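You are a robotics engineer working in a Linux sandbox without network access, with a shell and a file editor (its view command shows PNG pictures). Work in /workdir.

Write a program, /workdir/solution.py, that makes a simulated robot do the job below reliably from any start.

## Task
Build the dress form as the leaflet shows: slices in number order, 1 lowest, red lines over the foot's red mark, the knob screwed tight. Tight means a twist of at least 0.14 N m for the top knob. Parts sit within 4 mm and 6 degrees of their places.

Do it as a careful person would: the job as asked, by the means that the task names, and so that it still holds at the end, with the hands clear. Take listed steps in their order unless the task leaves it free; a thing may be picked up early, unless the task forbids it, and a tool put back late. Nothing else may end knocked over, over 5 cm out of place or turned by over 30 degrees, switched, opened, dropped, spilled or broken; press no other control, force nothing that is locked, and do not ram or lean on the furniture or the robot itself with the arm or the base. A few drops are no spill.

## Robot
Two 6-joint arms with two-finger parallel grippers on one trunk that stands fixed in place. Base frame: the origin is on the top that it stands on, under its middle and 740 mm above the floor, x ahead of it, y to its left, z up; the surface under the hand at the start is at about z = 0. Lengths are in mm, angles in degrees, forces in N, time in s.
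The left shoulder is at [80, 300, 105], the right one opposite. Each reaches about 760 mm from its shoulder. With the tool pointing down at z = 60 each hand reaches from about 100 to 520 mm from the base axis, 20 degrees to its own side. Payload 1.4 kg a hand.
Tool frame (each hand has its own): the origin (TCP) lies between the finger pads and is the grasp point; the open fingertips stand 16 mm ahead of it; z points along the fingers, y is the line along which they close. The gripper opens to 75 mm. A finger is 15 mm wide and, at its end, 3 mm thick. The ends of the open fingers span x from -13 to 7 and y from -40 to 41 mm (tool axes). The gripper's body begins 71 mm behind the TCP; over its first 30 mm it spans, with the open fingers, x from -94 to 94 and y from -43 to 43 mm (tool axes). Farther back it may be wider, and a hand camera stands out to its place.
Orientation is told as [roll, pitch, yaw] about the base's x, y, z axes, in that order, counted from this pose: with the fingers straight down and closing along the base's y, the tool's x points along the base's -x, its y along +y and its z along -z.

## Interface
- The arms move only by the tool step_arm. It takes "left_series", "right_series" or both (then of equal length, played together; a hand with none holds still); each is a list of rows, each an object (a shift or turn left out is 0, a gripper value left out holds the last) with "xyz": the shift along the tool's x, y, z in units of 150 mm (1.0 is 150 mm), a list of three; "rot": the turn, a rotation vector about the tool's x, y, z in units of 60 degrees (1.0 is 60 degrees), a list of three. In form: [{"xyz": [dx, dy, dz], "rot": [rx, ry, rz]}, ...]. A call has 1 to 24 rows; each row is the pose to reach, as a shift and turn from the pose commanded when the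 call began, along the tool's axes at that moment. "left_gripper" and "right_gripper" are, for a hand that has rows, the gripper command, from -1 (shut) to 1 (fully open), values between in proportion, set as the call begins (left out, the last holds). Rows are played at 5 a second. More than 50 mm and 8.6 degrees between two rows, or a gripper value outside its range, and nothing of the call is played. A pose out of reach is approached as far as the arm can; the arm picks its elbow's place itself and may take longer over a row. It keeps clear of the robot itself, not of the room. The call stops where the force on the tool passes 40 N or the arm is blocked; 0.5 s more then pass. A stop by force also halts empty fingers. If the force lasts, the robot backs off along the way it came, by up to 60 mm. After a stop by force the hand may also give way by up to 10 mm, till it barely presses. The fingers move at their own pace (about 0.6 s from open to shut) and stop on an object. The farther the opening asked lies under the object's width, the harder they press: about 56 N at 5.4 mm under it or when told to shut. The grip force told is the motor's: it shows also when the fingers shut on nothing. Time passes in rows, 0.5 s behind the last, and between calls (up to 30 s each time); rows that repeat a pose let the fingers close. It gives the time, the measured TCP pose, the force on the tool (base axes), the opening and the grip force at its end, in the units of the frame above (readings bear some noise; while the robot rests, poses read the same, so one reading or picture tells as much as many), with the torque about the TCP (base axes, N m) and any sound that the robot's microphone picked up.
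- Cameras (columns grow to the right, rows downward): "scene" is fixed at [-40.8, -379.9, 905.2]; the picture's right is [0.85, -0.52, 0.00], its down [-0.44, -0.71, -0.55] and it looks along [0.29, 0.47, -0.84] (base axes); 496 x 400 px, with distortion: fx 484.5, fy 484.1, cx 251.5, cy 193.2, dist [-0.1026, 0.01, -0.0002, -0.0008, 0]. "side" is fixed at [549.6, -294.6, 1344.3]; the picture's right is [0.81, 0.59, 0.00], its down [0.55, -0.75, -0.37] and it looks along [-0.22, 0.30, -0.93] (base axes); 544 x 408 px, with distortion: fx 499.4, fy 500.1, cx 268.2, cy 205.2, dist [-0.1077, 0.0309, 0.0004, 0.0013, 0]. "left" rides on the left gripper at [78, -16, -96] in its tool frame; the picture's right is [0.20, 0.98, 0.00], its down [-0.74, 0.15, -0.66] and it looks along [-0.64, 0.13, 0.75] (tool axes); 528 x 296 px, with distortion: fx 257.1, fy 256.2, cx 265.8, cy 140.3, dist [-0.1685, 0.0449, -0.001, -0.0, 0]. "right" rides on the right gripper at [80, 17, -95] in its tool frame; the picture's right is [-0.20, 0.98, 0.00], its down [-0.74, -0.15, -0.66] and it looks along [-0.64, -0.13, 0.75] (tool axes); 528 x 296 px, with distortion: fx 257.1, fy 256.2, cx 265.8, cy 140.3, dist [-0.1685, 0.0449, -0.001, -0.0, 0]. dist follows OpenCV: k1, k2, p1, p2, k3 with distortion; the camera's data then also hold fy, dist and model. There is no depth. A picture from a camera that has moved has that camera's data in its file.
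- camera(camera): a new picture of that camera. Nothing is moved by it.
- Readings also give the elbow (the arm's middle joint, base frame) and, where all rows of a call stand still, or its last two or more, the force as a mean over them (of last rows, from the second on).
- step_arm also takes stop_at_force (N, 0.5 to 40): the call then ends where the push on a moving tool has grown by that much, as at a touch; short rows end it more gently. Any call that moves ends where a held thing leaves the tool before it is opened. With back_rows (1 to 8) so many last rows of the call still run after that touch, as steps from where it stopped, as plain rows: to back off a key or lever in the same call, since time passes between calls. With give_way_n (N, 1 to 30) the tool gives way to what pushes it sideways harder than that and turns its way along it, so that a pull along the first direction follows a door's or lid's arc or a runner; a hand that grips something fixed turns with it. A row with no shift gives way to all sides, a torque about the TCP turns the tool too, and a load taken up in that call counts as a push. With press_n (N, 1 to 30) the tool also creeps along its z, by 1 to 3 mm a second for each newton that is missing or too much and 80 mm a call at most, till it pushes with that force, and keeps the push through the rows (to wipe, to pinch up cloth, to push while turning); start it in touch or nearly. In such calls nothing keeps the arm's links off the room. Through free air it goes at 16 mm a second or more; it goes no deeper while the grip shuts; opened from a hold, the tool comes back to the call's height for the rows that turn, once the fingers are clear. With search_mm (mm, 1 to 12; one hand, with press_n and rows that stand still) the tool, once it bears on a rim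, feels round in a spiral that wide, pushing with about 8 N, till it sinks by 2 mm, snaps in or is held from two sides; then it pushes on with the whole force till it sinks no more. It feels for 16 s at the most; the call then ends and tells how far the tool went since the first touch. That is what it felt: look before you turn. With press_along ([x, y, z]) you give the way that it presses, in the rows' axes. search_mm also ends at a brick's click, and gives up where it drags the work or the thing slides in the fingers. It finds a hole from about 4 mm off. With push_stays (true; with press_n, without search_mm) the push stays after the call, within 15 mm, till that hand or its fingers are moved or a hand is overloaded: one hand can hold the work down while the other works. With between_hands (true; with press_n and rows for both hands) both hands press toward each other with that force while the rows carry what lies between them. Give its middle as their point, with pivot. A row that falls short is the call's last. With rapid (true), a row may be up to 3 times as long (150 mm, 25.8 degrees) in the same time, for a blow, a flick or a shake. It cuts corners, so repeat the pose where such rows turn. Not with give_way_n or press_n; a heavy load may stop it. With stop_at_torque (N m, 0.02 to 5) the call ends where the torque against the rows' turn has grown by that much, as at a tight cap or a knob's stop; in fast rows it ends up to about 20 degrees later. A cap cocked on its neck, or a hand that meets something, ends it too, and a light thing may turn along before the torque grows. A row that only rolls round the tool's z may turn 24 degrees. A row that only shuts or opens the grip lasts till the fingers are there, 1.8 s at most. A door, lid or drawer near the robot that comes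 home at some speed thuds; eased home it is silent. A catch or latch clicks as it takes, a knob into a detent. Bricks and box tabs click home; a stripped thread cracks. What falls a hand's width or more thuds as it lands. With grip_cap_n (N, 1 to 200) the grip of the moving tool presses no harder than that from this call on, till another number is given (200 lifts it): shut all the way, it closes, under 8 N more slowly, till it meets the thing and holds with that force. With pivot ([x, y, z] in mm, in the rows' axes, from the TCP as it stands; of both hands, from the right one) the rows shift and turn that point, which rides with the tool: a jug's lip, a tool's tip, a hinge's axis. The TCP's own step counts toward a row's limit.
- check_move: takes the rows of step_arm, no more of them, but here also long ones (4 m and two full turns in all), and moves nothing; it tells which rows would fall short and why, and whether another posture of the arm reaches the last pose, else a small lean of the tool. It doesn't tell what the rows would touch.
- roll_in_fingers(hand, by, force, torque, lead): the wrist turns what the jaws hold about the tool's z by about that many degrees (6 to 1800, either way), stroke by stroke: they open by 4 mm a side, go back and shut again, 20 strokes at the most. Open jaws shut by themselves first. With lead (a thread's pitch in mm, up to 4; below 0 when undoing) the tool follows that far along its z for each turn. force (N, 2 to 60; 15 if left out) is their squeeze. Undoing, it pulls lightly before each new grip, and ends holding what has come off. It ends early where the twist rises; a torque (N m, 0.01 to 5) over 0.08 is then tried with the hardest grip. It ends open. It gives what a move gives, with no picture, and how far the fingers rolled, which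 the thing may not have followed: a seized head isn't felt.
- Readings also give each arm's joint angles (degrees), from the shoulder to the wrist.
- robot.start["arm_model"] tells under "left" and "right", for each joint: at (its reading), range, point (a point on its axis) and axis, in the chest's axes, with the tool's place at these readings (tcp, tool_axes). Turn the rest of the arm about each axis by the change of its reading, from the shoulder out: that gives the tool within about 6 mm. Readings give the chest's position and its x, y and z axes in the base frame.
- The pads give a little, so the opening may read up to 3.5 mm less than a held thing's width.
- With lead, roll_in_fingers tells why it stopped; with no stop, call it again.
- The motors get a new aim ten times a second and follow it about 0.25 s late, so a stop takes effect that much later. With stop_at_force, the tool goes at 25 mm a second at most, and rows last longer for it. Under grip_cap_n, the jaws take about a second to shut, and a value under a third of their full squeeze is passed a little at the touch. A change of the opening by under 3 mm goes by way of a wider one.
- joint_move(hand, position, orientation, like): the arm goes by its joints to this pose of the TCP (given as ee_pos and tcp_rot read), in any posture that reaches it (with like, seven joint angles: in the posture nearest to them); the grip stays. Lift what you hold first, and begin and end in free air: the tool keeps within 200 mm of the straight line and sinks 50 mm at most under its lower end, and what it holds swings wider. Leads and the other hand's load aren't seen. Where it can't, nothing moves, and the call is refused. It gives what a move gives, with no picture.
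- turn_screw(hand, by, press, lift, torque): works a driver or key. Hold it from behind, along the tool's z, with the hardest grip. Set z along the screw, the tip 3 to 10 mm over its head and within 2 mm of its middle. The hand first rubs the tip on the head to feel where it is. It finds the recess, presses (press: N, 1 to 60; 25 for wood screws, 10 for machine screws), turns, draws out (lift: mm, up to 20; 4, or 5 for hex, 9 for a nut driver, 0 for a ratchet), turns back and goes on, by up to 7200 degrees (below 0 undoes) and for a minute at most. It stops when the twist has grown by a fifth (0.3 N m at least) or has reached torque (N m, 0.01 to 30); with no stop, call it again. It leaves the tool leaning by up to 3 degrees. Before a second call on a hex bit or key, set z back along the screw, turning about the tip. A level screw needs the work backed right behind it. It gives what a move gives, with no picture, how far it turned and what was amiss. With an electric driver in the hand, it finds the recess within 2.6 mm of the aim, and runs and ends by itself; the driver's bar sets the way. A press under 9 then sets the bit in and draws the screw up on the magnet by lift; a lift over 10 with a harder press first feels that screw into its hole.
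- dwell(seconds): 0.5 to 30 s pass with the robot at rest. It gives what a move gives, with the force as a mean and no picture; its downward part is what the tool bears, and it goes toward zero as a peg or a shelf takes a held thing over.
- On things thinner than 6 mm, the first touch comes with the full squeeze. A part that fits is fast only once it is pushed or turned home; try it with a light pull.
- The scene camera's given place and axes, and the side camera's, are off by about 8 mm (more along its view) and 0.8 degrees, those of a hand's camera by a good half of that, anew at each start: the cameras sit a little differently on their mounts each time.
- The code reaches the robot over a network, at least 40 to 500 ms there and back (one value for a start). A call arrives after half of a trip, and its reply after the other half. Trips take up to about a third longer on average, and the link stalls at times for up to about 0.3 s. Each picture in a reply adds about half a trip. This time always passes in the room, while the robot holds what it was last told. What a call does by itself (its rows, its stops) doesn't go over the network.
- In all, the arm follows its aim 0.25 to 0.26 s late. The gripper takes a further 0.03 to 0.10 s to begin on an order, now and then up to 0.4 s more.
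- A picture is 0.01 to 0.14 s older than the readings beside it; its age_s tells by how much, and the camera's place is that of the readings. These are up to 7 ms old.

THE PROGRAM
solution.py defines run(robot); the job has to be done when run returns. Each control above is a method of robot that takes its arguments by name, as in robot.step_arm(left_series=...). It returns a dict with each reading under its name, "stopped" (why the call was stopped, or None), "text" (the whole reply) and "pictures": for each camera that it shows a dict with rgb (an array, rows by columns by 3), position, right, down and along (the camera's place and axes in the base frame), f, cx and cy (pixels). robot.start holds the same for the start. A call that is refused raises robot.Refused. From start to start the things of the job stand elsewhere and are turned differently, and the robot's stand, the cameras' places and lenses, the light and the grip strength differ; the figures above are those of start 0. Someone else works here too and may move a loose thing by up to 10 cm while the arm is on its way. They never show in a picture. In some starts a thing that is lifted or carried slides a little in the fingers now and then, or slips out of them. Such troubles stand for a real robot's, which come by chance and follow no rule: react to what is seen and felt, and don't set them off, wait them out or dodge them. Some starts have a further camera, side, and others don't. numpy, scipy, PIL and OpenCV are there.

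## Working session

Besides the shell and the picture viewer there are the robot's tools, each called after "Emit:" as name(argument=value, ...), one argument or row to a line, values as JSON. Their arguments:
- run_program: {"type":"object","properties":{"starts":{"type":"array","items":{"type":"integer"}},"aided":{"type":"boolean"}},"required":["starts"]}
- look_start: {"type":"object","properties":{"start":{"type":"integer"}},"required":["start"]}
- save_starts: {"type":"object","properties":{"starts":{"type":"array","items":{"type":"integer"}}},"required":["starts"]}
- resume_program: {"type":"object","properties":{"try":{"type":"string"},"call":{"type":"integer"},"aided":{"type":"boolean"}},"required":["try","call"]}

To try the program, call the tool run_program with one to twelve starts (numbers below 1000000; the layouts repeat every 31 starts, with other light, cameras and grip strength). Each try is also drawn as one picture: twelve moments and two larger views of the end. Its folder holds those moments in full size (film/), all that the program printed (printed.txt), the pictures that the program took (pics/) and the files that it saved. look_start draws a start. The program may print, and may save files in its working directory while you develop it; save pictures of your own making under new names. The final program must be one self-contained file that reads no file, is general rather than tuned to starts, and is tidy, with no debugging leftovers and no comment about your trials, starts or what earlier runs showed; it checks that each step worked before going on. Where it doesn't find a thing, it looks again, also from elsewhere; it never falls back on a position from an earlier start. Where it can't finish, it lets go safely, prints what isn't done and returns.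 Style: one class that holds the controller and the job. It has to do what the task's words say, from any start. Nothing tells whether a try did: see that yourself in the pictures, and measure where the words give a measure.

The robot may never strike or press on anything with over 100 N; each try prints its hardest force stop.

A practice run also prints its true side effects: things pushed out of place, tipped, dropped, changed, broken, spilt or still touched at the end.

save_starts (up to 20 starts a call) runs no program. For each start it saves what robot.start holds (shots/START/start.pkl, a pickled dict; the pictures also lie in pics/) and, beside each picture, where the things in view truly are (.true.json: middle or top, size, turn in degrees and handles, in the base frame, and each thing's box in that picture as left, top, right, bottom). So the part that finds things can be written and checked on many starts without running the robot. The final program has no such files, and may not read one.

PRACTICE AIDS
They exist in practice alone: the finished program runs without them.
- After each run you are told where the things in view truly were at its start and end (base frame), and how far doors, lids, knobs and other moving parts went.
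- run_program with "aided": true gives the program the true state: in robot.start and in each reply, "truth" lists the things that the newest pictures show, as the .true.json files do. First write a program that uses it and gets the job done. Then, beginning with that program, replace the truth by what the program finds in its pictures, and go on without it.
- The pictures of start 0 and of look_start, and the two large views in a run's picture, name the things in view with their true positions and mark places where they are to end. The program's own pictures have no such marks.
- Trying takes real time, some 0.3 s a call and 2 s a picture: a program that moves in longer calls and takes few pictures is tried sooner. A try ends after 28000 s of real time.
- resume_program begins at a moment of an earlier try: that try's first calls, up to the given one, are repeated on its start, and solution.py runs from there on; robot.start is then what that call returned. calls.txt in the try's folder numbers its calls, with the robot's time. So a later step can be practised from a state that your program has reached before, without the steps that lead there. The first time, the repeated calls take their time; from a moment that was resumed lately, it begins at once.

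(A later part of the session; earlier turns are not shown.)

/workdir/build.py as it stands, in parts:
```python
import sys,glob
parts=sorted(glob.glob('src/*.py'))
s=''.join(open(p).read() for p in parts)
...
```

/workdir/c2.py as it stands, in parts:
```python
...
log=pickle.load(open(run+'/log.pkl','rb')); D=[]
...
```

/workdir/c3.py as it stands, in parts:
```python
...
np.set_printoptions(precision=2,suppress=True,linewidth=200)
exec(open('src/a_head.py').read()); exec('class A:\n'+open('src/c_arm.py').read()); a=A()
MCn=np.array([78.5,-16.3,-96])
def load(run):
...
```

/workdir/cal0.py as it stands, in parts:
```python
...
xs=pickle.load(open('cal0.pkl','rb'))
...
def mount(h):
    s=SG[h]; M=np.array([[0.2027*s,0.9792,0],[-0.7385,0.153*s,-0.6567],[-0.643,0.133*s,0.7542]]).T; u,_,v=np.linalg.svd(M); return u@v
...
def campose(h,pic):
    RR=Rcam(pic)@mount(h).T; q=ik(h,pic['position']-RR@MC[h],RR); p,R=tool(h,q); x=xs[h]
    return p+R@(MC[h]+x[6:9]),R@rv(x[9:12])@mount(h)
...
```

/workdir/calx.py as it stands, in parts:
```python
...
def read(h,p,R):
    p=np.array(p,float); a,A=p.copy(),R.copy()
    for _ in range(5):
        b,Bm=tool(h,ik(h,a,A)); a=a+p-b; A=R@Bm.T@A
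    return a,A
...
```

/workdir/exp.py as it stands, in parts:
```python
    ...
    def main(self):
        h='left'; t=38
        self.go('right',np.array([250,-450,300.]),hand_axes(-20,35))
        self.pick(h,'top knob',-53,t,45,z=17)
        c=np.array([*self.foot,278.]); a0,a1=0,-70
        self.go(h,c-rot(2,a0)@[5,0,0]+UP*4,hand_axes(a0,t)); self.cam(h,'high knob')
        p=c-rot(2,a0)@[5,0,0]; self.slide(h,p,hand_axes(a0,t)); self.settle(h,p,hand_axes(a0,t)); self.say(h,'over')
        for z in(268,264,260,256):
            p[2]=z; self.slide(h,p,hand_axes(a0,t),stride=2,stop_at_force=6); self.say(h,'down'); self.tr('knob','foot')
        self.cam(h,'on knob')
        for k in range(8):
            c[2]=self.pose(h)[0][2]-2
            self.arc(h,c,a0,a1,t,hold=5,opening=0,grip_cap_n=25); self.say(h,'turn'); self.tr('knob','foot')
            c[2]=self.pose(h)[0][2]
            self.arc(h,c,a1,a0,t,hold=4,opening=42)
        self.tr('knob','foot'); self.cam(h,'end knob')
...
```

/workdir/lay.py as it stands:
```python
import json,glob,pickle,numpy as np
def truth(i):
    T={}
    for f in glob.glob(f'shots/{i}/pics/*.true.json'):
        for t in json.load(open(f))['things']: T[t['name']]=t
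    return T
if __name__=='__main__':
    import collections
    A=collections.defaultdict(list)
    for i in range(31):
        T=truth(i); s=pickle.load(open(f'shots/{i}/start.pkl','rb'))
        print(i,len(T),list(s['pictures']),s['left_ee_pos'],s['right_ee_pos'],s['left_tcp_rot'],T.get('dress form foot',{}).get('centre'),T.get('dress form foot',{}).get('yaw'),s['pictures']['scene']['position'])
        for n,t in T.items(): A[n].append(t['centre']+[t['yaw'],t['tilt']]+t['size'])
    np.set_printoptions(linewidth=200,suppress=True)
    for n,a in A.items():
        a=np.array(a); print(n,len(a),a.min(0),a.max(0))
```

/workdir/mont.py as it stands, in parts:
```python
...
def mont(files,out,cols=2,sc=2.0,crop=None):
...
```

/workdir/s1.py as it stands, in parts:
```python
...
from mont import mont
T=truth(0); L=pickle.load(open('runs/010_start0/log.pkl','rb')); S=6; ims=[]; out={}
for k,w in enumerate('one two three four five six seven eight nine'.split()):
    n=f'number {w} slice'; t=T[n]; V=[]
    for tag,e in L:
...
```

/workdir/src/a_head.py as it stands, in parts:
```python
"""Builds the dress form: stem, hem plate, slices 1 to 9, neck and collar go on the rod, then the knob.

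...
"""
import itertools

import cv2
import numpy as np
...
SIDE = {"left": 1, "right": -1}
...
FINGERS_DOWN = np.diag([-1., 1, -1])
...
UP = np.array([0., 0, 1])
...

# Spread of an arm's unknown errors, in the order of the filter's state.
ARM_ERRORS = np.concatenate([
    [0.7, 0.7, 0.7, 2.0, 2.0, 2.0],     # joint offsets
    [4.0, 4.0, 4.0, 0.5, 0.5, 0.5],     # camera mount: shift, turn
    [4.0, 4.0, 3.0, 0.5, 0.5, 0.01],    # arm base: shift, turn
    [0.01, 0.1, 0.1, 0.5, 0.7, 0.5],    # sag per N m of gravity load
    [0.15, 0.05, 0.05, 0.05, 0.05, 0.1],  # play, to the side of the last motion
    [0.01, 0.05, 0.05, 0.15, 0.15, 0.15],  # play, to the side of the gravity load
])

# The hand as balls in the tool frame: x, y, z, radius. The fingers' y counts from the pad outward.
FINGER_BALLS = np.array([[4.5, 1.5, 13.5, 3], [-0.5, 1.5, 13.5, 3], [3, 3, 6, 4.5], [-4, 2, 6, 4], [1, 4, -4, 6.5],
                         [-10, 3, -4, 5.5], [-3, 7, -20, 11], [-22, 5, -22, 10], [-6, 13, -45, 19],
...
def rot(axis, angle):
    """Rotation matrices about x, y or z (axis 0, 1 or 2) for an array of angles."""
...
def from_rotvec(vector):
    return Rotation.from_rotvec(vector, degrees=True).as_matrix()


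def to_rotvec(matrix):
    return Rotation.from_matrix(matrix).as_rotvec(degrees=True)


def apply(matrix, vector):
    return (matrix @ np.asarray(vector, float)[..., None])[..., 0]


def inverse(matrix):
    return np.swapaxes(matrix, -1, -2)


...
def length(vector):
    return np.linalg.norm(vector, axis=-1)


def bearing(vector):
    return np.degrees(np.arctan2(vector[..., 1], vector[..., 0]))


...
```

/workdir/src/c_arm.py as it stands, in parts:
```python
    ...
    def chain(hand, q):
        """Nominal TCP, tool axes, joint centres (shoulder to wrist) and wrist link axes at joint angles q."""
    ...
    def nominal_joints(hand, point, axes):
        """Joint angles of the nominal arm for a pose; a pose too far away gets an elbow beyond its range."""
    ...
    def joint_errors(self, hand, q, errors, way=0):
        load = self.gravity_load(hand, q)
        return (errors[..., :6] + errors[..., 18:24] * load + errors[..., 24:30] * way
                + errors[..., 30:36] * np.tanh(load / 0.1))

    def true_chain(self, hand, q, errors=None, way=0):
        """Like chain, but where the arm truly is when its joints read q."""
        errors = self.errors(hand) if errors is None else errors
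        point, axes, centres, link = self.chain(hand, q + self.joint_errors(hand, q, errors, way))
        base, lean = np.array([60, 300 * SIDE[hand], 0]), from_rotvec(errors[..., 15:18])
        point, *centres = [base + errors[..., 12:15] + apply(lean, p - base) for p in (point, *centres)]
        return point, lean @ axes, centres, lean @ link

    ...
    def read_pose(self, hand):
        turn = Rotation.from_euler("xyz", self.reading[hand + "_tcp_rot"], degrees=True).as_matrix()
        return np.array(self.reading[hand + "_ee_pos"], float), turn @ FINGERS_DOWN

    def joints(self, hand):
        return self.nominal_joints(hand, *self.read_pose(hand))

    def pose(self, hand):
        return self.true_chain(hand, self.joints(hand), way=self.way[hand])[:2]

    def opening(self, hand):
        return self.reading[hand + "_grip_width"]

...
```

View /workdir/v/a.png

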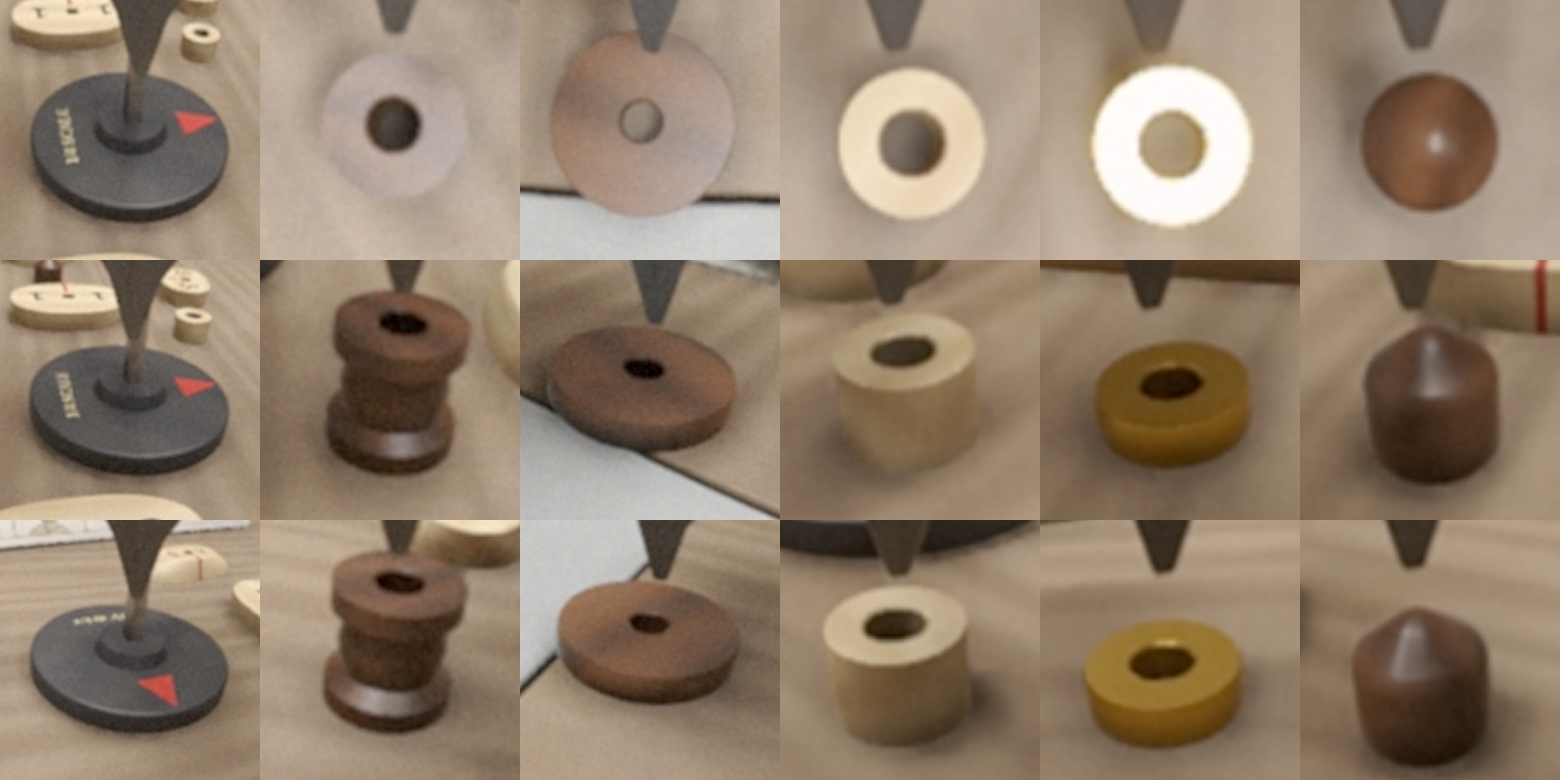

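```bash
cd /workdir && python3 - <<'E'
s=open('src/a_head.py').read()
s=s.replace("import itertools\n","import itertools\nfrom types import SimpleNamespace\n")
a=s.index("# Spread of an arm's"); b=s.index("# The hand as balls")
s=s[:a]+'''# Spread of an arm's unknown errors, in the order of the filter's state.
ARM_ERRORS = np.concatenate([
    [0.8, 0.8, 0.8, 3.5, 3.5, 3.5],         # joint offsets
    [4.0, 4.0, 4.0, 0.5, 0.5, 0.5],         # camera mount: shift, turn
    [5.0, 5.0, 5.0, 0.7, 1.0, 0.01],        # arm base: shift, turn
    [0.01, 0.1, 0.1, 1.0, 1.0, 1.0],        # sag per N m of gravity load
    [0.12, 0.05, 0.05, 0.05, 0.05, 0.1],    # play, to the side of the last motion
    [0.01, 0.05, 0.05, 0.15, 0.15, 0.15],   # play, to the side of the gravity load
    [0.06, 0.05, 0.05, 0.1, 0.1, 0.1],      # what is left over, which holds only near one posture
])

'''+s[b:]
s=s.replace('''def bearing(vector):''','''def unit(vector):
    return vector / (length(vector)[..., None] + 1e-12)


def bearing(vector):''')
open('src/a_head.py','w').write(s)
s=open('src/c_arm.py').read()
s=s.replace('''        return (errors[..., :6] + errors[..., 18:24] * load + errors[..., 24:30] * way
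                + errors[..., 30:36] * np.tanh(load / 0.1))''','''        return (errors[..., :6] + errors[..., 18:24] * load + errors[..., 24:30] * way
                + errors[..., 30:36] * np.tanh(load / 0.1) + errors[..., 36:42])''')
open('src/c_arm.py','w').write(s)
E
cp src/a_head.py v/a_head_old.py
cat > src/ab_parts.py <<'E'


SLICES = [f"slice {number}" for number in range(1, 10)]
PARTS = ["stem", "hem plate"] + SLICES + ["neck", "collar", "knob"]
THINGS = ["foot"] + PARTS

# Turned things: radius and height along the outline, from the lower rim to the top's hole or middle.
PROFILES = {
    "foot": [(53, 0), (53, 8), (50, 11), (15, 14), (15, 20), (5, 20)],
    "stem": [(16, 0), (16, 4), (11, 8), (12.5, 20), (11, 25), (16, 25.5), (16, 32), (6.1, 32)],
    "hem plate": [(27, 0), (27, 9), (6.1, 9)],
    "neck": [(13, 0), (13, 18), (6.1, 18)],
    "collar": [(15, 0), (15, 9), (6.1, 9)],
    "knob": [(13, 0), (13, 18), (6.5, 24), (0.1, 27)],
}
# The square rod: half width and height.
ROD = [(4, 20), (4, 233), (2.5, 238), (2.5, 249), (1.5, 250)]
ROD_TOP = 250.0
FOOT_MARK = [(-8, -28, 13), (8, -28, 13), (0, -48, 11.3)]

# The torso at every half slice, from below: half length, depth to the red line's side, depth behind.
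TORSO = np.array([
    (41, 26, 28), (42.5, 26.6, 29), (43, 26.8, 29.5), (42.6, 26.7, 28.8), (41, 26.3, 27.5), (38, 25.5, 25),
    (34.7, 24.3, 22.7), (31.6, 22.6, 21), (29.6, 21, 20.2), (29.8, 21.5, 20.1), (31.2, 23.3, 20.4),
    (33.3, 26.8, 21.3), (35.4, 29.8, 22.4), (36.8, 30.2, 23.5), (38, 28, 24.3), (40.6, 24.3, 23.8),
    (43.7, 20.6, 22.3), (38, 18.3, 20), (26, 15.5, 17)])
TORSO_ROUNDNESS = 2.5
SLICE_HEIGHT = 17.0
SLICE_HOLE = 4.3

# The pen strokes of the numbers 1 to 9, which stand on both ends of a slice's top.
NUMBERS = [
    [[(-4.7, 5.2), (-0.2, 6.8), (-0.2, -6.3)], [(-4.3, -6.3), (4.5, -6.3)]],
    [[(-4.8, 3.3), (-3.8, 5.7), (-0.4, 6.7), (2.9, 5.7), (3.8, 3), (2.6, 0.5), (-3.2, -3.7), (-4.8, -6.3),
      (4.2, -6.3)]],
    [[(-4.3, 4), (-3.2, 6.2), (-0.2, 6.8), (2.8, 6), (3.8, 3.7), (2.3, 1.2), (-1, 0.5), (2.7, -0.2), (4.2, -2.8),
      (3, -5.5), (-0.2, -6.3), (-3.3, -5.7), (-4.7, -3.3)]],
    [[(2.2, -6.3), (2.2, 6.8), (-4.8, -3), (4.8, -3)]],
    [[(3.7, 6.7), (-3.5, 6.7), (-4, 0.5), (0, 1.7), (3.2, 0.3), (4.3, -2.5), (3, -5.5), (-0.2, -6.3), (-3.2, -5.7),
      (-4.5, -3.8)]],
    [[(0.2, 3.3), (-1.8, 4.7), (-4.1, 3.5), (-5.1, -0.2), (-4.1, -3.5), (-2, -4.5), (0, -3.5), (0.7, -1.3),
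      (-0.1, 0.7), (-2, 1.3), (-4.6, -0.2)], [(4, -3.8), (4, -4.3)]],
    [[(-4.5, 6.7), (4.3, 6.7), (1, 1.2), (-1, -3.3), (-1.5, -6.3)]],
    [[(0, 0.5), (3, 1.3), (4, 3.7), (3, 6), (0, 6.7), (-3, 6), (-4, 3.7), (-3, 1.3), (3.2, -0.5), (4.3, -3.2),
      (3.2, -5.8), (0, -6.5), (-3.2, -5.8), (-4.3, -3.2), (-3.2, -0.5), (0, 0.5)]],
    [[(0.3, 0.3), (-2.5, -1.3), (-4.7, -0.5), (-5.3, 1.7), (-4.5, 3.8), (-2.5, 4.7), (-0.3, 3.7), (0.5, 0.3),
      (-0.3, -3.2), (-2.5, -4.3), (-4.8, -3.2)], [(3.7, -3.5), (3.7, -4)]],
]

# A finger's sections along the tool's z: z, x of its two narrow sides, and its thickness at each of them.
FINGER = np.array([(-62, 8, -55, 26, 26), (-50, 8, -45, 25, 25), (-8, 8, -13, 8, 8), (16, 7, -2, 2, 2)])
E
cat > src/b_shapes.py <<'E'


class DressFormBuilder:
    """Finds the parts, plans the arms' moves and builds the dress form."""

    def __init__(self, robot):
        self.robot = robot
        self.reading = dict(robot.start)
        self.random = np.random.default_rng(0)
        self.way = {hand: np.zeros(6) for hand in SIDE}
        self.shapes = self.make_shapes()
        self.held = {hand: None for hand in SIDE}
        self.stacked = []
        self.known = set()
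        self.start_filter()

    # ---------------------------------------------------------------- shapes

    @staticmethod
    def mesh(rings, marks=()):
        """Faces and edges of a body given by counter-clockwise rings from below, and the edges of its marks.

        An edge has two ends, two normals, and a kind: smooth (0), sharp (1) or dark on its left (2).
        """
        steps = np.ceil(length(np.diff(rings, axis=0)).max(1) / 4).astype(int)
        rings = np.concatenate([rings[:1] * [0, 0, 1]] + [np.linspace(low, high, count, endpoint=False)
                                                          for low, high, count in zip(rings, rings[1:], steps)]
                               + [rings[-1:], rings[-1:] * 0 + rings[-1].mean(0) - 0.01 * UP])
        ahead = np.roll(rings, -1, 1)
        faces = np.stack([rings[:-1], ahead[:-1], ahead[1:], rings[1:]], 2)
        normals = unit(np.cross(faces[:, :, 2] - faces[:, :, 0], faces[:, :, 3] - faces[:, :, 1]))
        edges = np.concatenate([np.stack([rings[1:-1], ahead[1:-1], normals[:-1], normals[1:]], 2),
                                np.stack([rings[1:-2], rings[2:-1], np.roll(normals, 1, 1)[1:-1], normals[1:-1]], 2)])
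        kinds = ((edges[:, :, 2] * edges[:, :, 3]).sum(-1) < 0.7).astype(int)
        kinds[len(rings) - 3] = 1
        drawn = [np.stack([mark, np.roll(mark, -1, 0), 0 * mark + UP, 0 * mark + UP], 1) for mark in marks]
        return SimpleNamespace(faces=faces.reshape(-1, 4, 3), normals=normals.reshape(-1, 3),
                               edges=np.concatenate([edges.reshape(-1, 4, 3)] + drawn),
                               kinds=np.concatenate([kinds.ravel(), np.full(sum(map(len, marks)), 2)]),
                               height=rings[..., 2].max(), radius=length(rings[..., :2]).max())

    @staticmethod
    def torso_ring(size):
        angle = np.radians(np.arange(0, 360, 6))
        circle = np.stack([np.cos(angle), np.sin(angle)], -1)
        oval = circle / ((np.abs(circle) ** TORSO_ROUNDNESS).sum(-1, keepdims=True)) ** (1 / TORSO_ROUNDNESS)
        return oval * np.where(oval < 0, size[:2], size[::2])

    @staticmethod
    def ink(number):
        """The marks on a slice's top at 10 pixels a mm, y growing with the row: 1 black, 2 red."""
        half_length, front, _ = TORSO[2 * number]
        image = np.zeros((1001, 1001), np.uint8)
        for end, stroke in itertools.product((-1, 1), NUMBERS[number - 1]):
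            line = 500 + 10 * (np.array(stroke) + [end * (half_length + SLICE_HOLE) / 2, 0])
            cv2.polylines(image, [np.round(line).astype(np.int32)], False, 1, 15 if number in (6, 9) else 20)
        hole = round(10 * SLICE_HOLE)
        image[500 - hole:501 + hole, 500 - hole:501 + hole] = 1
        image[500 - round(10 * front):410, 487:514] = 2
        return image

    def make_shapes(self):
        def level(ring, height):
            return np.c_[ring, np.full(len(ring), height)]

        shapes = {}
        for name, profile in PROFILES.items():
            circle = rot(2, np.arange(0, 360, 5 if name == "foot" else 10))[:, :2, 0]
            corners = np.array(FOOT_MARK, float)
            marks = [np.linspace(corners, np.roll(corners, -1, 0), 17)[1:-1].swapaxes(0, 1).reshape(-1, 3)]
            shapes[name] = self.mesh(np.array([level(radius * circle, z) for radius, z in profile]),
                                     marks if name == "foot" else ())
        for number, name in enumerate(SLICES, 1):
            sizes = np.vander(np.linspace(0, 2, 5), 3) @ np.polyfit(range(3), TORSO[2 * number - 2:2 * number + 1], 2)
            rings = [level(self.torso_ring(size), z) for size, z in zip(sizes, np.linspace(0, SLICE_HEIGHT, 5))]
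            outlines = cv2.findContours(self.ink(number), cv2.RETR_LIST, cv2.CHAIN_APPROX_NONE)[0]
            marks = [level(outline[::-14, 0] / 10 - 50, SLICE_HEIGHT) for outline in outlines]
            shapes[name] = self.mesh(np.array(rings + [rings[-1] * [0.05, 0.05, 1]]), marks)
            shapes[name].kinds[length(shapes[name].edges[:, 0, :2]) < 3] = 0
        square = np.array([(1, 1), (-1, 1), (-1, -1), (1, -1)])
        shapes["rod"] = self.mesh(np.array([level(half * square, z) for half, z in ROD]))
        for side in (1, -1):
            shapes["finger", side] = self.mesh(np.array([
                level(np.array([(near, 0), (near, side * thick), (far, side * far_thick), (far, 0)])[::side], z)
                for z, near, far, thick, far_thick in FINGER]))
        return shapes

E
cat > src/d_see.py <<'E'

    # ---------------------------------------------------------------- the filter

    def start_filter(self):
        """The state holds both arms' errors, then x, y and yaw of each thing."""
        count = len(ARM_ERRORS)
        self.slots = {hand: np.arange(count) + count * k for k, hand in enumerate(SIDE)}
        self.slots.update({name: np.arange(3) + 2 * count + 3 * k for k, name in enumerate(THINGS)})
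        self.state = np.zeros(2 * count + 3 * len(THINGS))
        self.spread = np.eye(len(self.state))
        self.mount, self.posture = {}, {}
        for hand in SIDE:
            point, axes = self.read_pose(hand)
            place, turn = self.given_pose(self.reading["pictures"][hand])
            self.mount[hand] = (place - point) @ axes, axes.T @ turn
            self.posture[hand] = self.joints(hand)
            # The readings are about right near the rest pose, so the base's shift offsets the joints' there.
            q = self.nominal_joints(hand, np.array([400, 300 * SIDE[hand], 120]), FINGERS_DOWN)
            mix = np.diag(ARM_ERRORS)
            mix[12:15, :6] = (self.chain(hand, q)[0] - self.chain(hand, q + np.diag(ARM_ERRORS[:6]))[0]).T
            self.spread[np.ix_(self.slots[hand], self.slots[hand])] = mix @ mix.T

    def errors(self, hand):
        return self.state[self.slots[hand]]

    def place(self, name):
        """Where a thing's base is, and its axes."""
        x, y, yaw = self.state[self.slots[name]]
        return np.array([x, y, 0]), rot(2, yaw)

    def put(self, name, place, doubt):
        """Gives a thing a new x, y and yaw, good to so many mm and degrees."""
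        slots = self.slots[name]
        self.state[slots] = place
        self.spread[slots] = self.spread[:, slots] = 0
        self.spread[slots, slots] = np.square(doubt)
        self.known.add(name)

    def fade(self, hand, q):
        """Forgets the errors that held only near the arm's last posture."""
        slots = self.slots[hand][-6:]
        kept = np.exp(-length(q - self.posture[hand]) / 40)
        self.posture[hand] = q
        self.state[slots] *= kept
        self.spread[slots] *= kept
        self.spread[:, slots] *= kept
        self.spread[slots, slots] += (1 - kept ** 2) * ARM_ERRORS[-6:] ** 2

    def camera_mount(self, hand, errors=None):
        errors = self.errors(hand) if errors is None else errors
        place, turn = self.mount[hand]
        return place + errors[..., 6:9], from_rotvec(errors[..., 9:12]) @ turn

    def camera_pose(self, view, errors=None):
        point, axes = self.true_chain(view.hand, view.q, errors, view.way)[:2]
        place, turn = self.camera_mount(view.hand, errors)
        return point + apply(axes, place), axes @ turn

    def relative(self, view, name):
        """Pose of a thing or of the tool in the camera's frame, and how it changes with the state."""
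        slots = np.r_[self.slots[view.hand], self.slots["foot" if name == "tool" else name]]
        states = self.state[slots] + 1e-3 * np.eye(len(slots) + 1, len(slots), -1)
        if name == "tool":
            camera, turn = self.camera_mount(view.hand, states[:, :-3])
            points, axes = apply(inverse(turn), -camera), inverse(turn)
        else:
            camera, turn = self.camera_pose(view, states[:, :-3])
            points = apply(inverse(turn), states[:, -3:] * [1, 1, 0] - camera)
            axes = inverse(turn) @ rot(2, states[:, -1])
        jacobian = np.zeros((6, len(self.state)))
        jacobian[:, slots] = 1e3 * np.c_[points[1:] - points[0], to_rotvec(axes[1:] @ axes[0].T)].T
        return points[0], axes[0], jacobian

    def learn(self, jacobian, found, floor):
        """Kalman update with a fit's information; floor is the spread that no count of edges can beat."""
        shared = self.spread @ jacobian.T
        gain = shared @ np.linalg.inv(np.eye(6) + found.information @ (jacobian @ shared + floor))
        self.state += gain @ found.pull
        self.spread -= gain @ found.information @ shared.T
        self.spread = (self.spread + self.spread.T) / 2

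    # ---------------------------------------------------------------- pictures

    @staticmethod
    def given_pose(picture):
        turn = Rotation.from_matrix(np.array([picture["right"], picture["down"], picture["along"]]).T)
        return np.array(picture["position"], float), turn.as_matrix()

    @staticmethod
    def project(view, points):
        """Pixels of points in the camera's frame; those far out of sight land far outside the picture."""
        lens = view.picture
        k1, k2, p1, p2, k3 = lens["dist"]
        x, y = np.moveaxis(np.clip(points[..., :2] / np.maximum(points[..., 2:], 1), -2, 2), -1, 0)
        r = x * x + y * y
        bend = 1 + np.minimum(r, 2.2) * (k1 + np.minimum(r, 2.2) * (k2 + r * k3))
        return np.stack([lens["f"] * (x * bend + 2 * p1 * x * y + p2 * (r + 2 * x * x)) + lens["cx"],
                         lens["fy"] * (y * bend + p1 * (r + 2 * y * y) + 2 * p2 * x * y) + lens["cy"]], -1)

    @staticmethod
    def sample(image, pixels, outside=0):
        grid = pixels.reshape(-1, pixels.shape[-2], 2).astype(np.float32)
        values = cv2.remap(image, grid, None, cv2.INTER_LINEAR, borderValue=(outside,) * 4)
        return values.reshape(pixels.shape[:-1] + image.shape[2:])

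    def look(self, hand):
        """A new picture of a hand's camera, with its edge directions and the depth of the hand in it."""
        picture = self.robot.camera(camera=hand)["pictures"][hand]
        place, turn = self.given_pose(picture)
        axes = turn @ self.mount[hand][1].T
        view = SimpleNamespace(hand=hand, picture=picture, way=self.way[hand].copy(), opening=self.opening(hand),
                               q=self.nominal_joints(hand, place - axes @ self.mount[hand][0], axes),
                               light=(picture["rgb"].astype(np.float32) / 255) ** 2.2)
        tone = cv2.GaussianBlur(np.log(view.light + 0.015), (0, 0), 0.7)
        dy, dx = np.gradient(tone, axis=(0, 1))
        power = (dx * dx + dy * dy).mean(-1) + 0.04 ** 2
        view.directions = np.dstack([(dx * dx - dy * dy).mean(-1) / power, 2 * (dx * dy).mean(-1) / power,
                                     dx.mean(-1) / np.sqrt(power), dy.mean(-1) / np.sqrt(power)])
        view.hand_depth = np.full(power.shape, 1e4, np.float32)
        view.hand_depth[-70:, 100:430] = 1
        point, axes, _ = self.relative(view, "tool")
        self.draw(view, view.hand_depth, self.fingers(view.opening), point, axes)
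        return view

    def fingers(self, opening):
        return self.joined([(self.shapes["finger", side], [0, side * opening / 2, 0]) for side in (1, -1)])

    @staticmethod
    def joined(pieces):
        """One shape out of shapes and their shifts."""
        ends = np.array([1, 1, 0, 0])[:, None]
        return SimpleNamespace(faces=np.concatenate([shape.faces + shift for shape, shift in pieces]),
                               normals=np.concatenate([shape.normals for shape, _ in pieces]),
                               edges=np.concatenate([shape.edges + ends * shift for shape, shift in pieces]),
                               kinds=np.concatenate([shape.kinds for shape, _ in pieces]))

    def draw(self, view, depth, shape, point, axes):
        """Enters a shape, posed in the camera's frame, in a depth map."""
        faces = point + shape.faces @ axes.T
        faces = faces[((shape.normals @ axes.T * faces[:, 0]).sum(-1) < 0) & (faces[..., 2].min(1) > 15)]
        far = faces[..., 2].max(1)
        corners = np.round(8 * self.project(view, faces)).astype(np.int32)
        layer = np.full_like(depth, 1e4)
        for face in np.argsort(-far):
            cv2.fillConvexPoly(layer, corners[face], float(far[face]), cv2.LINE_8, 3)
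        return np.minimum(depth, layer, out=depth)

    def visible_edges(self, view, shape, point, axes, cover):
        """The edges in sight: pixel, direction across, weight, whether dark on that side, motion with the pose."""
        edges = shape.edges @ axes.T
        facing = (edges[:, 2:] * (point + edges[:, :1])).sum(-1) < 0
        shown = (facing[:, 0] != facing[:, 1]) | (facing[:, 0] & (shape.kinds > 0))
        ends, marked = point + edges[shown, :2], shape.kinds[shown] == 2
        middle = ends.mean(1)
        pixels = self.project(view, middle)
        run = np.diff(self.project(view, ends), axis=1)[:, 0]
        own = cv2.dilate(self.draw(view, np.full_like(cover, 1e4), shape, point, axes), np.ones((3, 3)))
        depth = np.minimum(own, cv2.erode(cover, np.ones((5, 5)), borderValue=0))
        column, row = np.clip(np.round(pixels), 0, np.array(depth.shape[::-1]) - 1).astype(int).T
        seen = (depth[row, column] > middle[:, 2] - 1) & (middle[:, 2] > 30)
        steps = np.concatenate([np.broadcast_to(np.eye(3), (len(middle), 3, 3)),
                                np.radians(np.cross(np.eye(3), (middle - point)[:, None]))], 1)
        motion = (self.project(view, middle[:, None] + 0.01 * steps) - pixels[:, None]) / 0.01
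        weight = np.minimum(length(run) / 3, 1.5)
        return SimpleNamespace(pixels=pixels[seen], across=unit(run[seen, ::-1] * [1, -1]), weight=weight[seen],
                               marked=marked[seen], motion=motion[seen], share=weight[seen].sum() / (weight.sum() + 1))

    def agreement(self, view, edges, changes):
        """How well the picture's edges follow these after each change of pose, from about 0 to 1."""
        x, y = edges.across.T
        wanted = np.where(edges.marked, [0 * x, 0 * x, -x, -y], [x * x - y * y, 2 * x * y, 0 * x, 0 * x]) * edges.weight
        found = self.sample(view.directions, edges.pixels + np.tensordot(changes, edges.motion, (1, 1)))
        return found.reshape(len(changes), -1) @ wanted.T.ravel().astype(np.float32) / edges.weight.sum()

    def edge_offsets(self, view, edges, change, reach):
        """For each edge, how far across it the picture has one, and how clear that is."""
        steps = np.arange(-8, 8.1, 0.5)
        expected = (change @ edges.motion)
        lines = (edges.pixels + expected)[:, None] + steps[:, None] * edges.across[:, None]
        along = (edges.across[:, ::-1] * [1, -1])[:, None]
        light = sum(self.sample(view.light, lines + k * along) for k in (-1, 0, 1)) / 3
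        slope = ndimage.gaussian_filter1d(light, 1.2, axis=1, order=1) * 2
        size = length(slope)
        contrast = size / (length(light) + 0.03)
        peak = (size >= np.roll(size, 1, 1)) & (size > np.roll(size, -1, 1)) & (np.abs(steps) < 7)
        peak &= ~edges.marked[:, None] | (slope.sum(-1) < 0)
        clear = peak * contrast ** 2 / (contrast ** 2 + 0.06 ** 2)
        best = np.clip(np.argmax(clear * np.exp(-(steps / reach) ** 2 / 2), 1), 1, len(steps) - 2)
        rows = np.arange(len(best))
        before, top, after = (size[rows, best + k] for k in (-1, 0, 1))
        fine = np.clip((after - before) / (2 * (2 * top - before - after) + 1e-9), -0.5, 0.5)
        return steps[best] + fine / 2 + (expected * edges.across).sum(-1), clear[rows, best]

    def fit(self, view, shape, point, axes, spread, cover):
        """Moves a shape onto the picture's edges, from a pose with this spread. None if too little is in sight.

        The result has the pose, a score, and the picture's information and pull on a change of the given pose.
        """
        def edges_at(change):
            return self.visible_edges(view, shape, point + change[:3], from_rotvec(change[3:]) @ axes, cover)

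        edges = edges_at(np.zeros(6))
        if edges.weight.sum() < 8:
            return None
        spread = spread + 1e-4 * np.eye(6)
        root, stiffness = np.linalg.cholesky(spread), np.linalg.inv(spread)
        tries = np.zeros((1, 6))
        for scale in (1.3, 0.4, 0.15):
            tries = np.vstack([tries, (tries[:, None] + scale * self.random.normal(size=(1, 500 // len(tries), 6)))
                              .reshape(-1, 6)])
            tries = tries[np.argsort(0.004 * (tries ** 2).sum(-1) - self.agreement(view, edges, tries @ root.T))[:8]]
        change = root @ tries[0]
        for reach in (2.0, 1.3, 1.0):
            edges = edges_at(change)
            if edges.weight.sum() < 8:
                return None
            lever = apply(edges.motion, edges.across)
            offsets, clear = self.edge_offsets(view, edges, np.zeros(6), reach)
            offsets += lever @ change
            for _ in range(4):
                match = clear / (1 + ((offsets - lever @ change) / (0.6 * reach)) ** 2)
                weight = edges.weight * match / 0.6 ** 2
                information, pull = lever.T * weight @ lever, lever.T @ (weight * offsets)
                change = np.linalg.solve(information + stiffness, pull)
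        return SimpleNamespace(point=point + change[:3], axes=from_rotvec(change[3:]) @ axes, change=change,
                               information=information, pull=pull, share=edges.share, edges=edges,
                               score=np.average(match, weights=edges.weight),
                               agreement=self.agreement(view, edges, np.zeros((1, 6)))[0])
E
cat > dev.py <<'E'
"offline harness: replays logged pictures through the real class"
import glob,pickle,numpy as np,cv2,time,sys
from lay import truth
np.set_printoptions(precision=2,suppress=True,linewidth=200)
exec(''.join(open(p).read() for p in sorted(glob.glob('src/*.py'))))
NM={'dress form foot':'foot','turned stem':'stem','hem plate':'hem plate','pale neck':'neck','brass collar':'collar','top knob':'knob'}
NM.update({f'number {w} slice':f'slice {i+1}' for i,w in enumerate('one two three four five six seven eight nine'.split())})
def tplaces(i,T=None):
    out={}
    for n,t in (T or truth(i%31)).items():
        if n not in NM: continue
        n=NM[n]; off=0
        if n in SLICES: k=SLICES.index(n); z=TORSO[2*k:2*k+3]; off=(z[:,1].max()-z[:,2].max())/2
        out[n]=np.r_[np.array(t['centre'][:2])+(rot(2,t['yaw'])@[0,off,0])[:2],t['yaw']]
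    return out
class Replay:
    def __init__(s,i): s.start=pickle.load(open(f'shots/{i}/start.pkl','rb'))
    def camera(s,camera): return {'pictures':{camera:s.pic}}
def builder(i): return DressFormBuilder(Replay(i))
def views(B,run,tags=None):
    V=[]
    for tag,e in pickle.load(open(run+'/log.pkl','rb')):
        if not e.get('pictures') or (tags and not tag.startswith(tags)): continue
        h=list(e['pictures'])[0]
        if h not in SIDE: continue
        B.robot.pic=e['pictures'][h]; B.reading[h+'_grip_width']=e[h+'_grip_width']; B.way[h]=e['way'][h] if 'way' in e else np.zeros(6)
        v=B.look(h); v.tag=tag; V.append(v)
    return V
def overlay(v,E,sc=4,pad=12,box=None,gam=0.8):
    P=np.vstack([e.pixels for e in E]); lo=np.maximum(P.min(0)-pad,0).astype(int); hi=(P.max(0)+pad).astype(int)
    if box is not None: lo,hi=np.array(box[:2]),np.array(box[2:])
    im=v.picture['rgb'][lo[1]:hi[1],lo[0]:hi[0],::-1]
    if sc>20: sc=sc/max(im.shape[:2])
    im=cv2.resize(im,None,fx=sc,fy=sc,interpolation=cv2.INTER_CUBIC); im=(255*(im/255.)**gam).astype(np.uint8)
    for e in E:
        for p,a,m in zip(e.pixels,e.across,e.marked):
            c=(p-lo+0.5)*sc-0.5; cv2.circle(im,tuple(np.round(c*8).astype(int)),7,(255,255,0) if m else (0,255,0),-1,cv2.LINE_AA,3)
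    return im
def sheet(ims,cols,out='v/a.png'):
    from mont import mont; mont(ims,out,cols,1.0)
E
cat > t1.py <<'E'
from dev import *
from cal0 import xs
B=builder(0); T=tplaces(0)
for h in SIDE: x=xs[h]; B.state[B.slots[h][:36]]=np.r_[x[:12],x[30:36],x[12:30]]
for n in THINGS: B.put(n,T[n],[0.5,0.5,0.5])
V=views(B,'runs/010_start0',('part',)); ims=[]
for v in V:
    n=NM[v.tag[5:]]; p,R,J=B.relative(v,n); t=time.time()
    f=B.fit(v,B.shapes[n],p,R,np.diag([3,3,3,1,1,1.])**2,v.hand_depth)
    print(n,f and (round(f.score,2),round(float(f.agreement),2),f.change),end=' | ') if len(ims)%4==1 else 0
    ims.append(overlay(v,[f.edges],300,5))
print(time.time()-t)
sheet(ims[1::4]+ims[2::4][:5],5)
E
python3 t1.py
```

```text
foot (np.float64(0.56), 0.64, array([-1.08,  3.19, -1.78, -0.43, -1.67,  0.31])) | stem (np.float64(0.59), 0.75, array([-1.52,  0.49,  0.48,  0.18, -0.08, -0.46])) | hem plate (np.float64(0.67), 0.78, array([ 1.88,  2.19,  1.98,  0.27,  0.1 , -0.06])) | slice 2 (np.float64(0.67), 0.81, array([-1.33,  1.49,  2.84, -0.36, -0.56, -0.4 ])) | slice 3 (np.float64(0.61), 0.78, array([-2.18, -0.4 ,  3.03, -0.76,  1.1 , -0.63])) | slice 4 (np.float64(0.56), 0.68, array([ 0.4 ,  0.27,  4.  , -0.07,  0.3 ,  0.05])) | slice 8 (np.float64(0.61), 0.76, array([-1.11,  0.68,  1.94,  0.67, -0.17, -0.71])) | slice 1 (np.float64(0.59), 0.71, array([ 0.26, -1.51,  3.79,  0.04,  0.02, -0.26])) | slice 5 (np.float64(0.57), 0.78, array([-0.17, -0.74,  1.72, -0.58,  0.18,  0.74])) | slice 6 (np.float64(0.64), 0.72, array([ 1.71, -2.64, -0.42, -0.46,  0.38,  0.15])) | slice 7 (np.float64(0.62), 0.75, array([ 0.15, -1.99,  2.59,  0.13, -0.8 , -0.15])) | slice 9 (np.float64(0.63), 0.72, array([ 0.09, -0.62,  4.16,  0.9 , -0.3 ,  0.06])) | neck (np.float64(0.64), 0.73, array([ 0.11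, -0.24,  0.37,  0.49, -0.1 , -0.1 ])) | collar (np.float64(0.68), 0.79, array([-0.58, -3.44,  4.5 ,  0.87, -0.43, -0.75])) | knob (np.float64(0.62), 0.8, array([-0.36, -1.52,  7.41,  0.32, -0.12, -0.09])) | 0.034114837646484375
```

View /workdir/v/a.png

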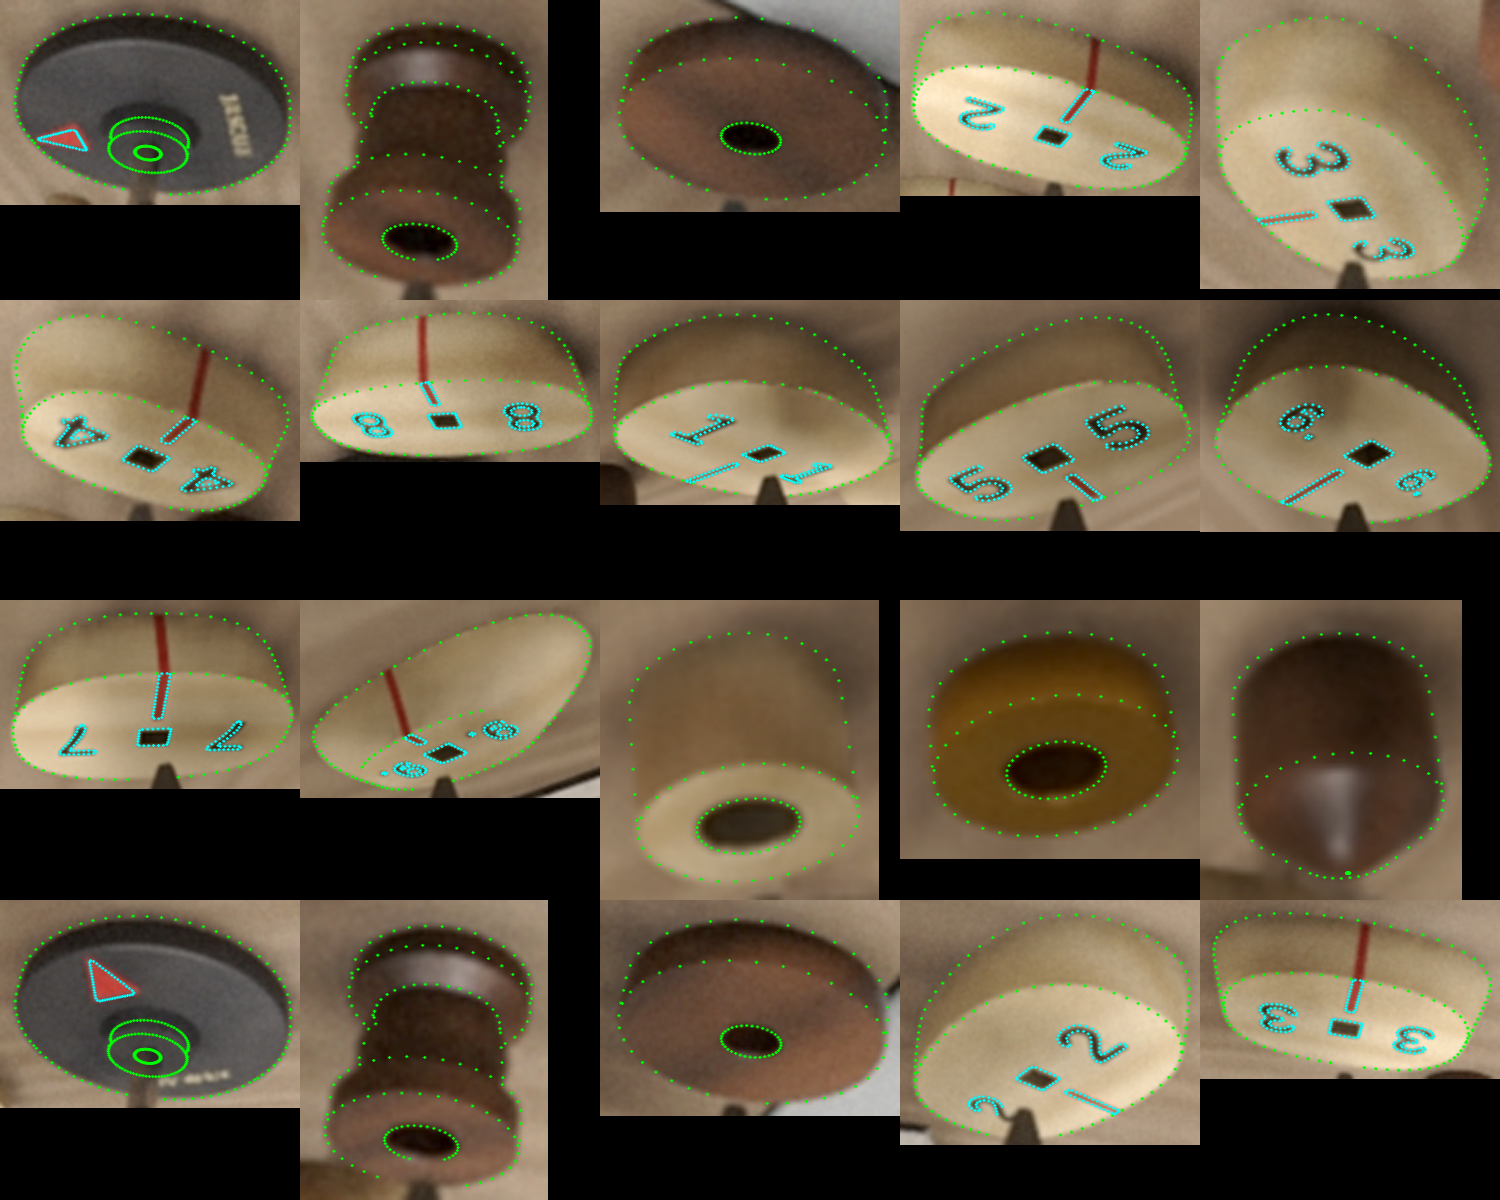

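```bash
cd /workdir && cat > t2.py <<'E'
from dev import *
B=builder(0)
V=views(B,'runs/010_start0',('fingers',))
from scipy.optimize import curve_fit
from scipy.special import erf
def test(rgb,y0,y1,x0,x1):
    out=[]
    for g in(1,1.5,2.2,3):
        G=(rgb.astype(float).mean(-1)/255)**g; Y,X=np.mgrid[y0:y1,x0:x1]; Z=G[y0:y1,x0:x1]
        best=None
        def f(_,a,b,c,d,s): return ((a+(b-a)*(1+erf((X-c-d*(Y-y0))/np.hypot(1,d)/s/1.414))/2).clip(1e-9)**(1/g)).ravel()
        e=np.argmax(np.abs(np.diff(Z[0])))+x0; e2=np.argmax(np.abs(np.diff(Z[-1])))+x0
        p,_=curve_fit(f,None,(Z**(1/g)).ravel(),[Z[:,0].mean(),Z[:,-1].mean(),e,(e2-e)/(y1-y0),1])
        r=f(0,*p)-(Z**(1/g)).ravel(); d=np.abs((X-p[2]-p[3]*(Y-y0))).ravel()<3
        out.append((g,round(r[d].std()*255,2),round(p[2],2),round(p[4],2)))
    print(np.array(out).ravel())
v=V[4]; test(v.picture['rgb'],150,210,258,282)
v=V[8]; test(v.picture['rgb'],160,220,305,326)
v=V[6]; test(v.picture['rgb'],160,220,292,312)
E
python3 t2.py
```

```text
[  1.     4.26 283.73   5.05   1.5    4.27 283.12   5.01   2.2    4.29 282.29   4.94   3.     4.25 281.4    4.85]
[  1.     2.99 318.72   0.74   1.5    2.98 318.64   0.74   2.2    3.03 318.54   0.73   3.     3.11 318.43   0.71]
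[  1.     2.55 306.37   0.68   1.5    2.56 306.31   0.68   2.2    2.58 306.23   0.67   3.     2.61 306.15   0.66]
```

```bash
cd /workdir && python3 - <<'E'
s=open('src/d_see.py').read()
s=s.replace('light=(picture["rgb"].astype(np.float32) / 255) ** 2.2)','light=picture["rgb"].astype(np.float32) / 255)')
s=s.replace("np.log(view.light + 0.015)","np.log(view.light + 0.08)").replace("+ 0.04 ** 2\n","+ 0.018 ** 2\n")
s=s.replace("contrast = size / (length(light) + 0.03)","contrast = size / (length(light) + 0.15)").replace("(contrast ** 2 + 0.06 ** 2)","(contrast ** 2 + 0.025 ** 2)")
open('src/d_see.py','w').write(s)
s=open('src/ab_parts.py').read()
s=s.replace('[(53, 0), (53, 8), (50, 11), (15, 14), (15, 20), (5, 20)]','[(53, 0), (53, 9), (50, 11), (18, 13), (17, 20), (0.1, 20)]')
open('src/ab_parts.py','w').write(s)
E
cat > t3.py <<'E'
from dev import *
from cal0 import xs
B=builder(0); T=tplaces(0)
for h in SIDE: x=xs[h]; B.state[B.slots[h][:36]]=np.r_[x[:12],x[30:36],x[12:30]]
for n in THINGS: B.put(n,T[n],[0.5,0.5,0.5])
V=views(B,'runs/010_start0',('fingers',)); ims=[]
for v in V[0:2]+V[8:12]:
    p,R,J=B.relative(v,'tool'); e=B.visible_edges(v,B.fingers(v.opening),p,R,np.full((296,528),1e4,np.float32))
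    ims.append(overlay(v,[e],2.2,box=(50,80,440,296),gam=0.5))
sheet(ims,2); print(B.state[6:12],B.state[48:54],B.mount,[v.opening for v in V])
E
python3 t3.py
```

```text
[ 3.98  2.12 -3.6   0.38 -0.05 -0.41] [-2.59  0.16 -4.28  0.47 -0.06 -0.65] {'left': (array([ 79.36, -15.94, -96.87]), array([[ 0.2 , -0.74, -0.64],
       [ 0.98,  0.15,  0.13],
       [ 0.  , -0.66,  0.75]])), 'right': (array([ 80.03,  16.23, -93.44]), array([[-0.2 , -0.74, -0.64],
       [ 0.98, -0.15, -0.13],
       [-0.  , -0.66,  0.75]]))} [15.2, 15.2, 30.0, 30.0, 45.1, 45.1, 59.9, 59.9, 75.1, 75.1, 0.0, 0.0]
```

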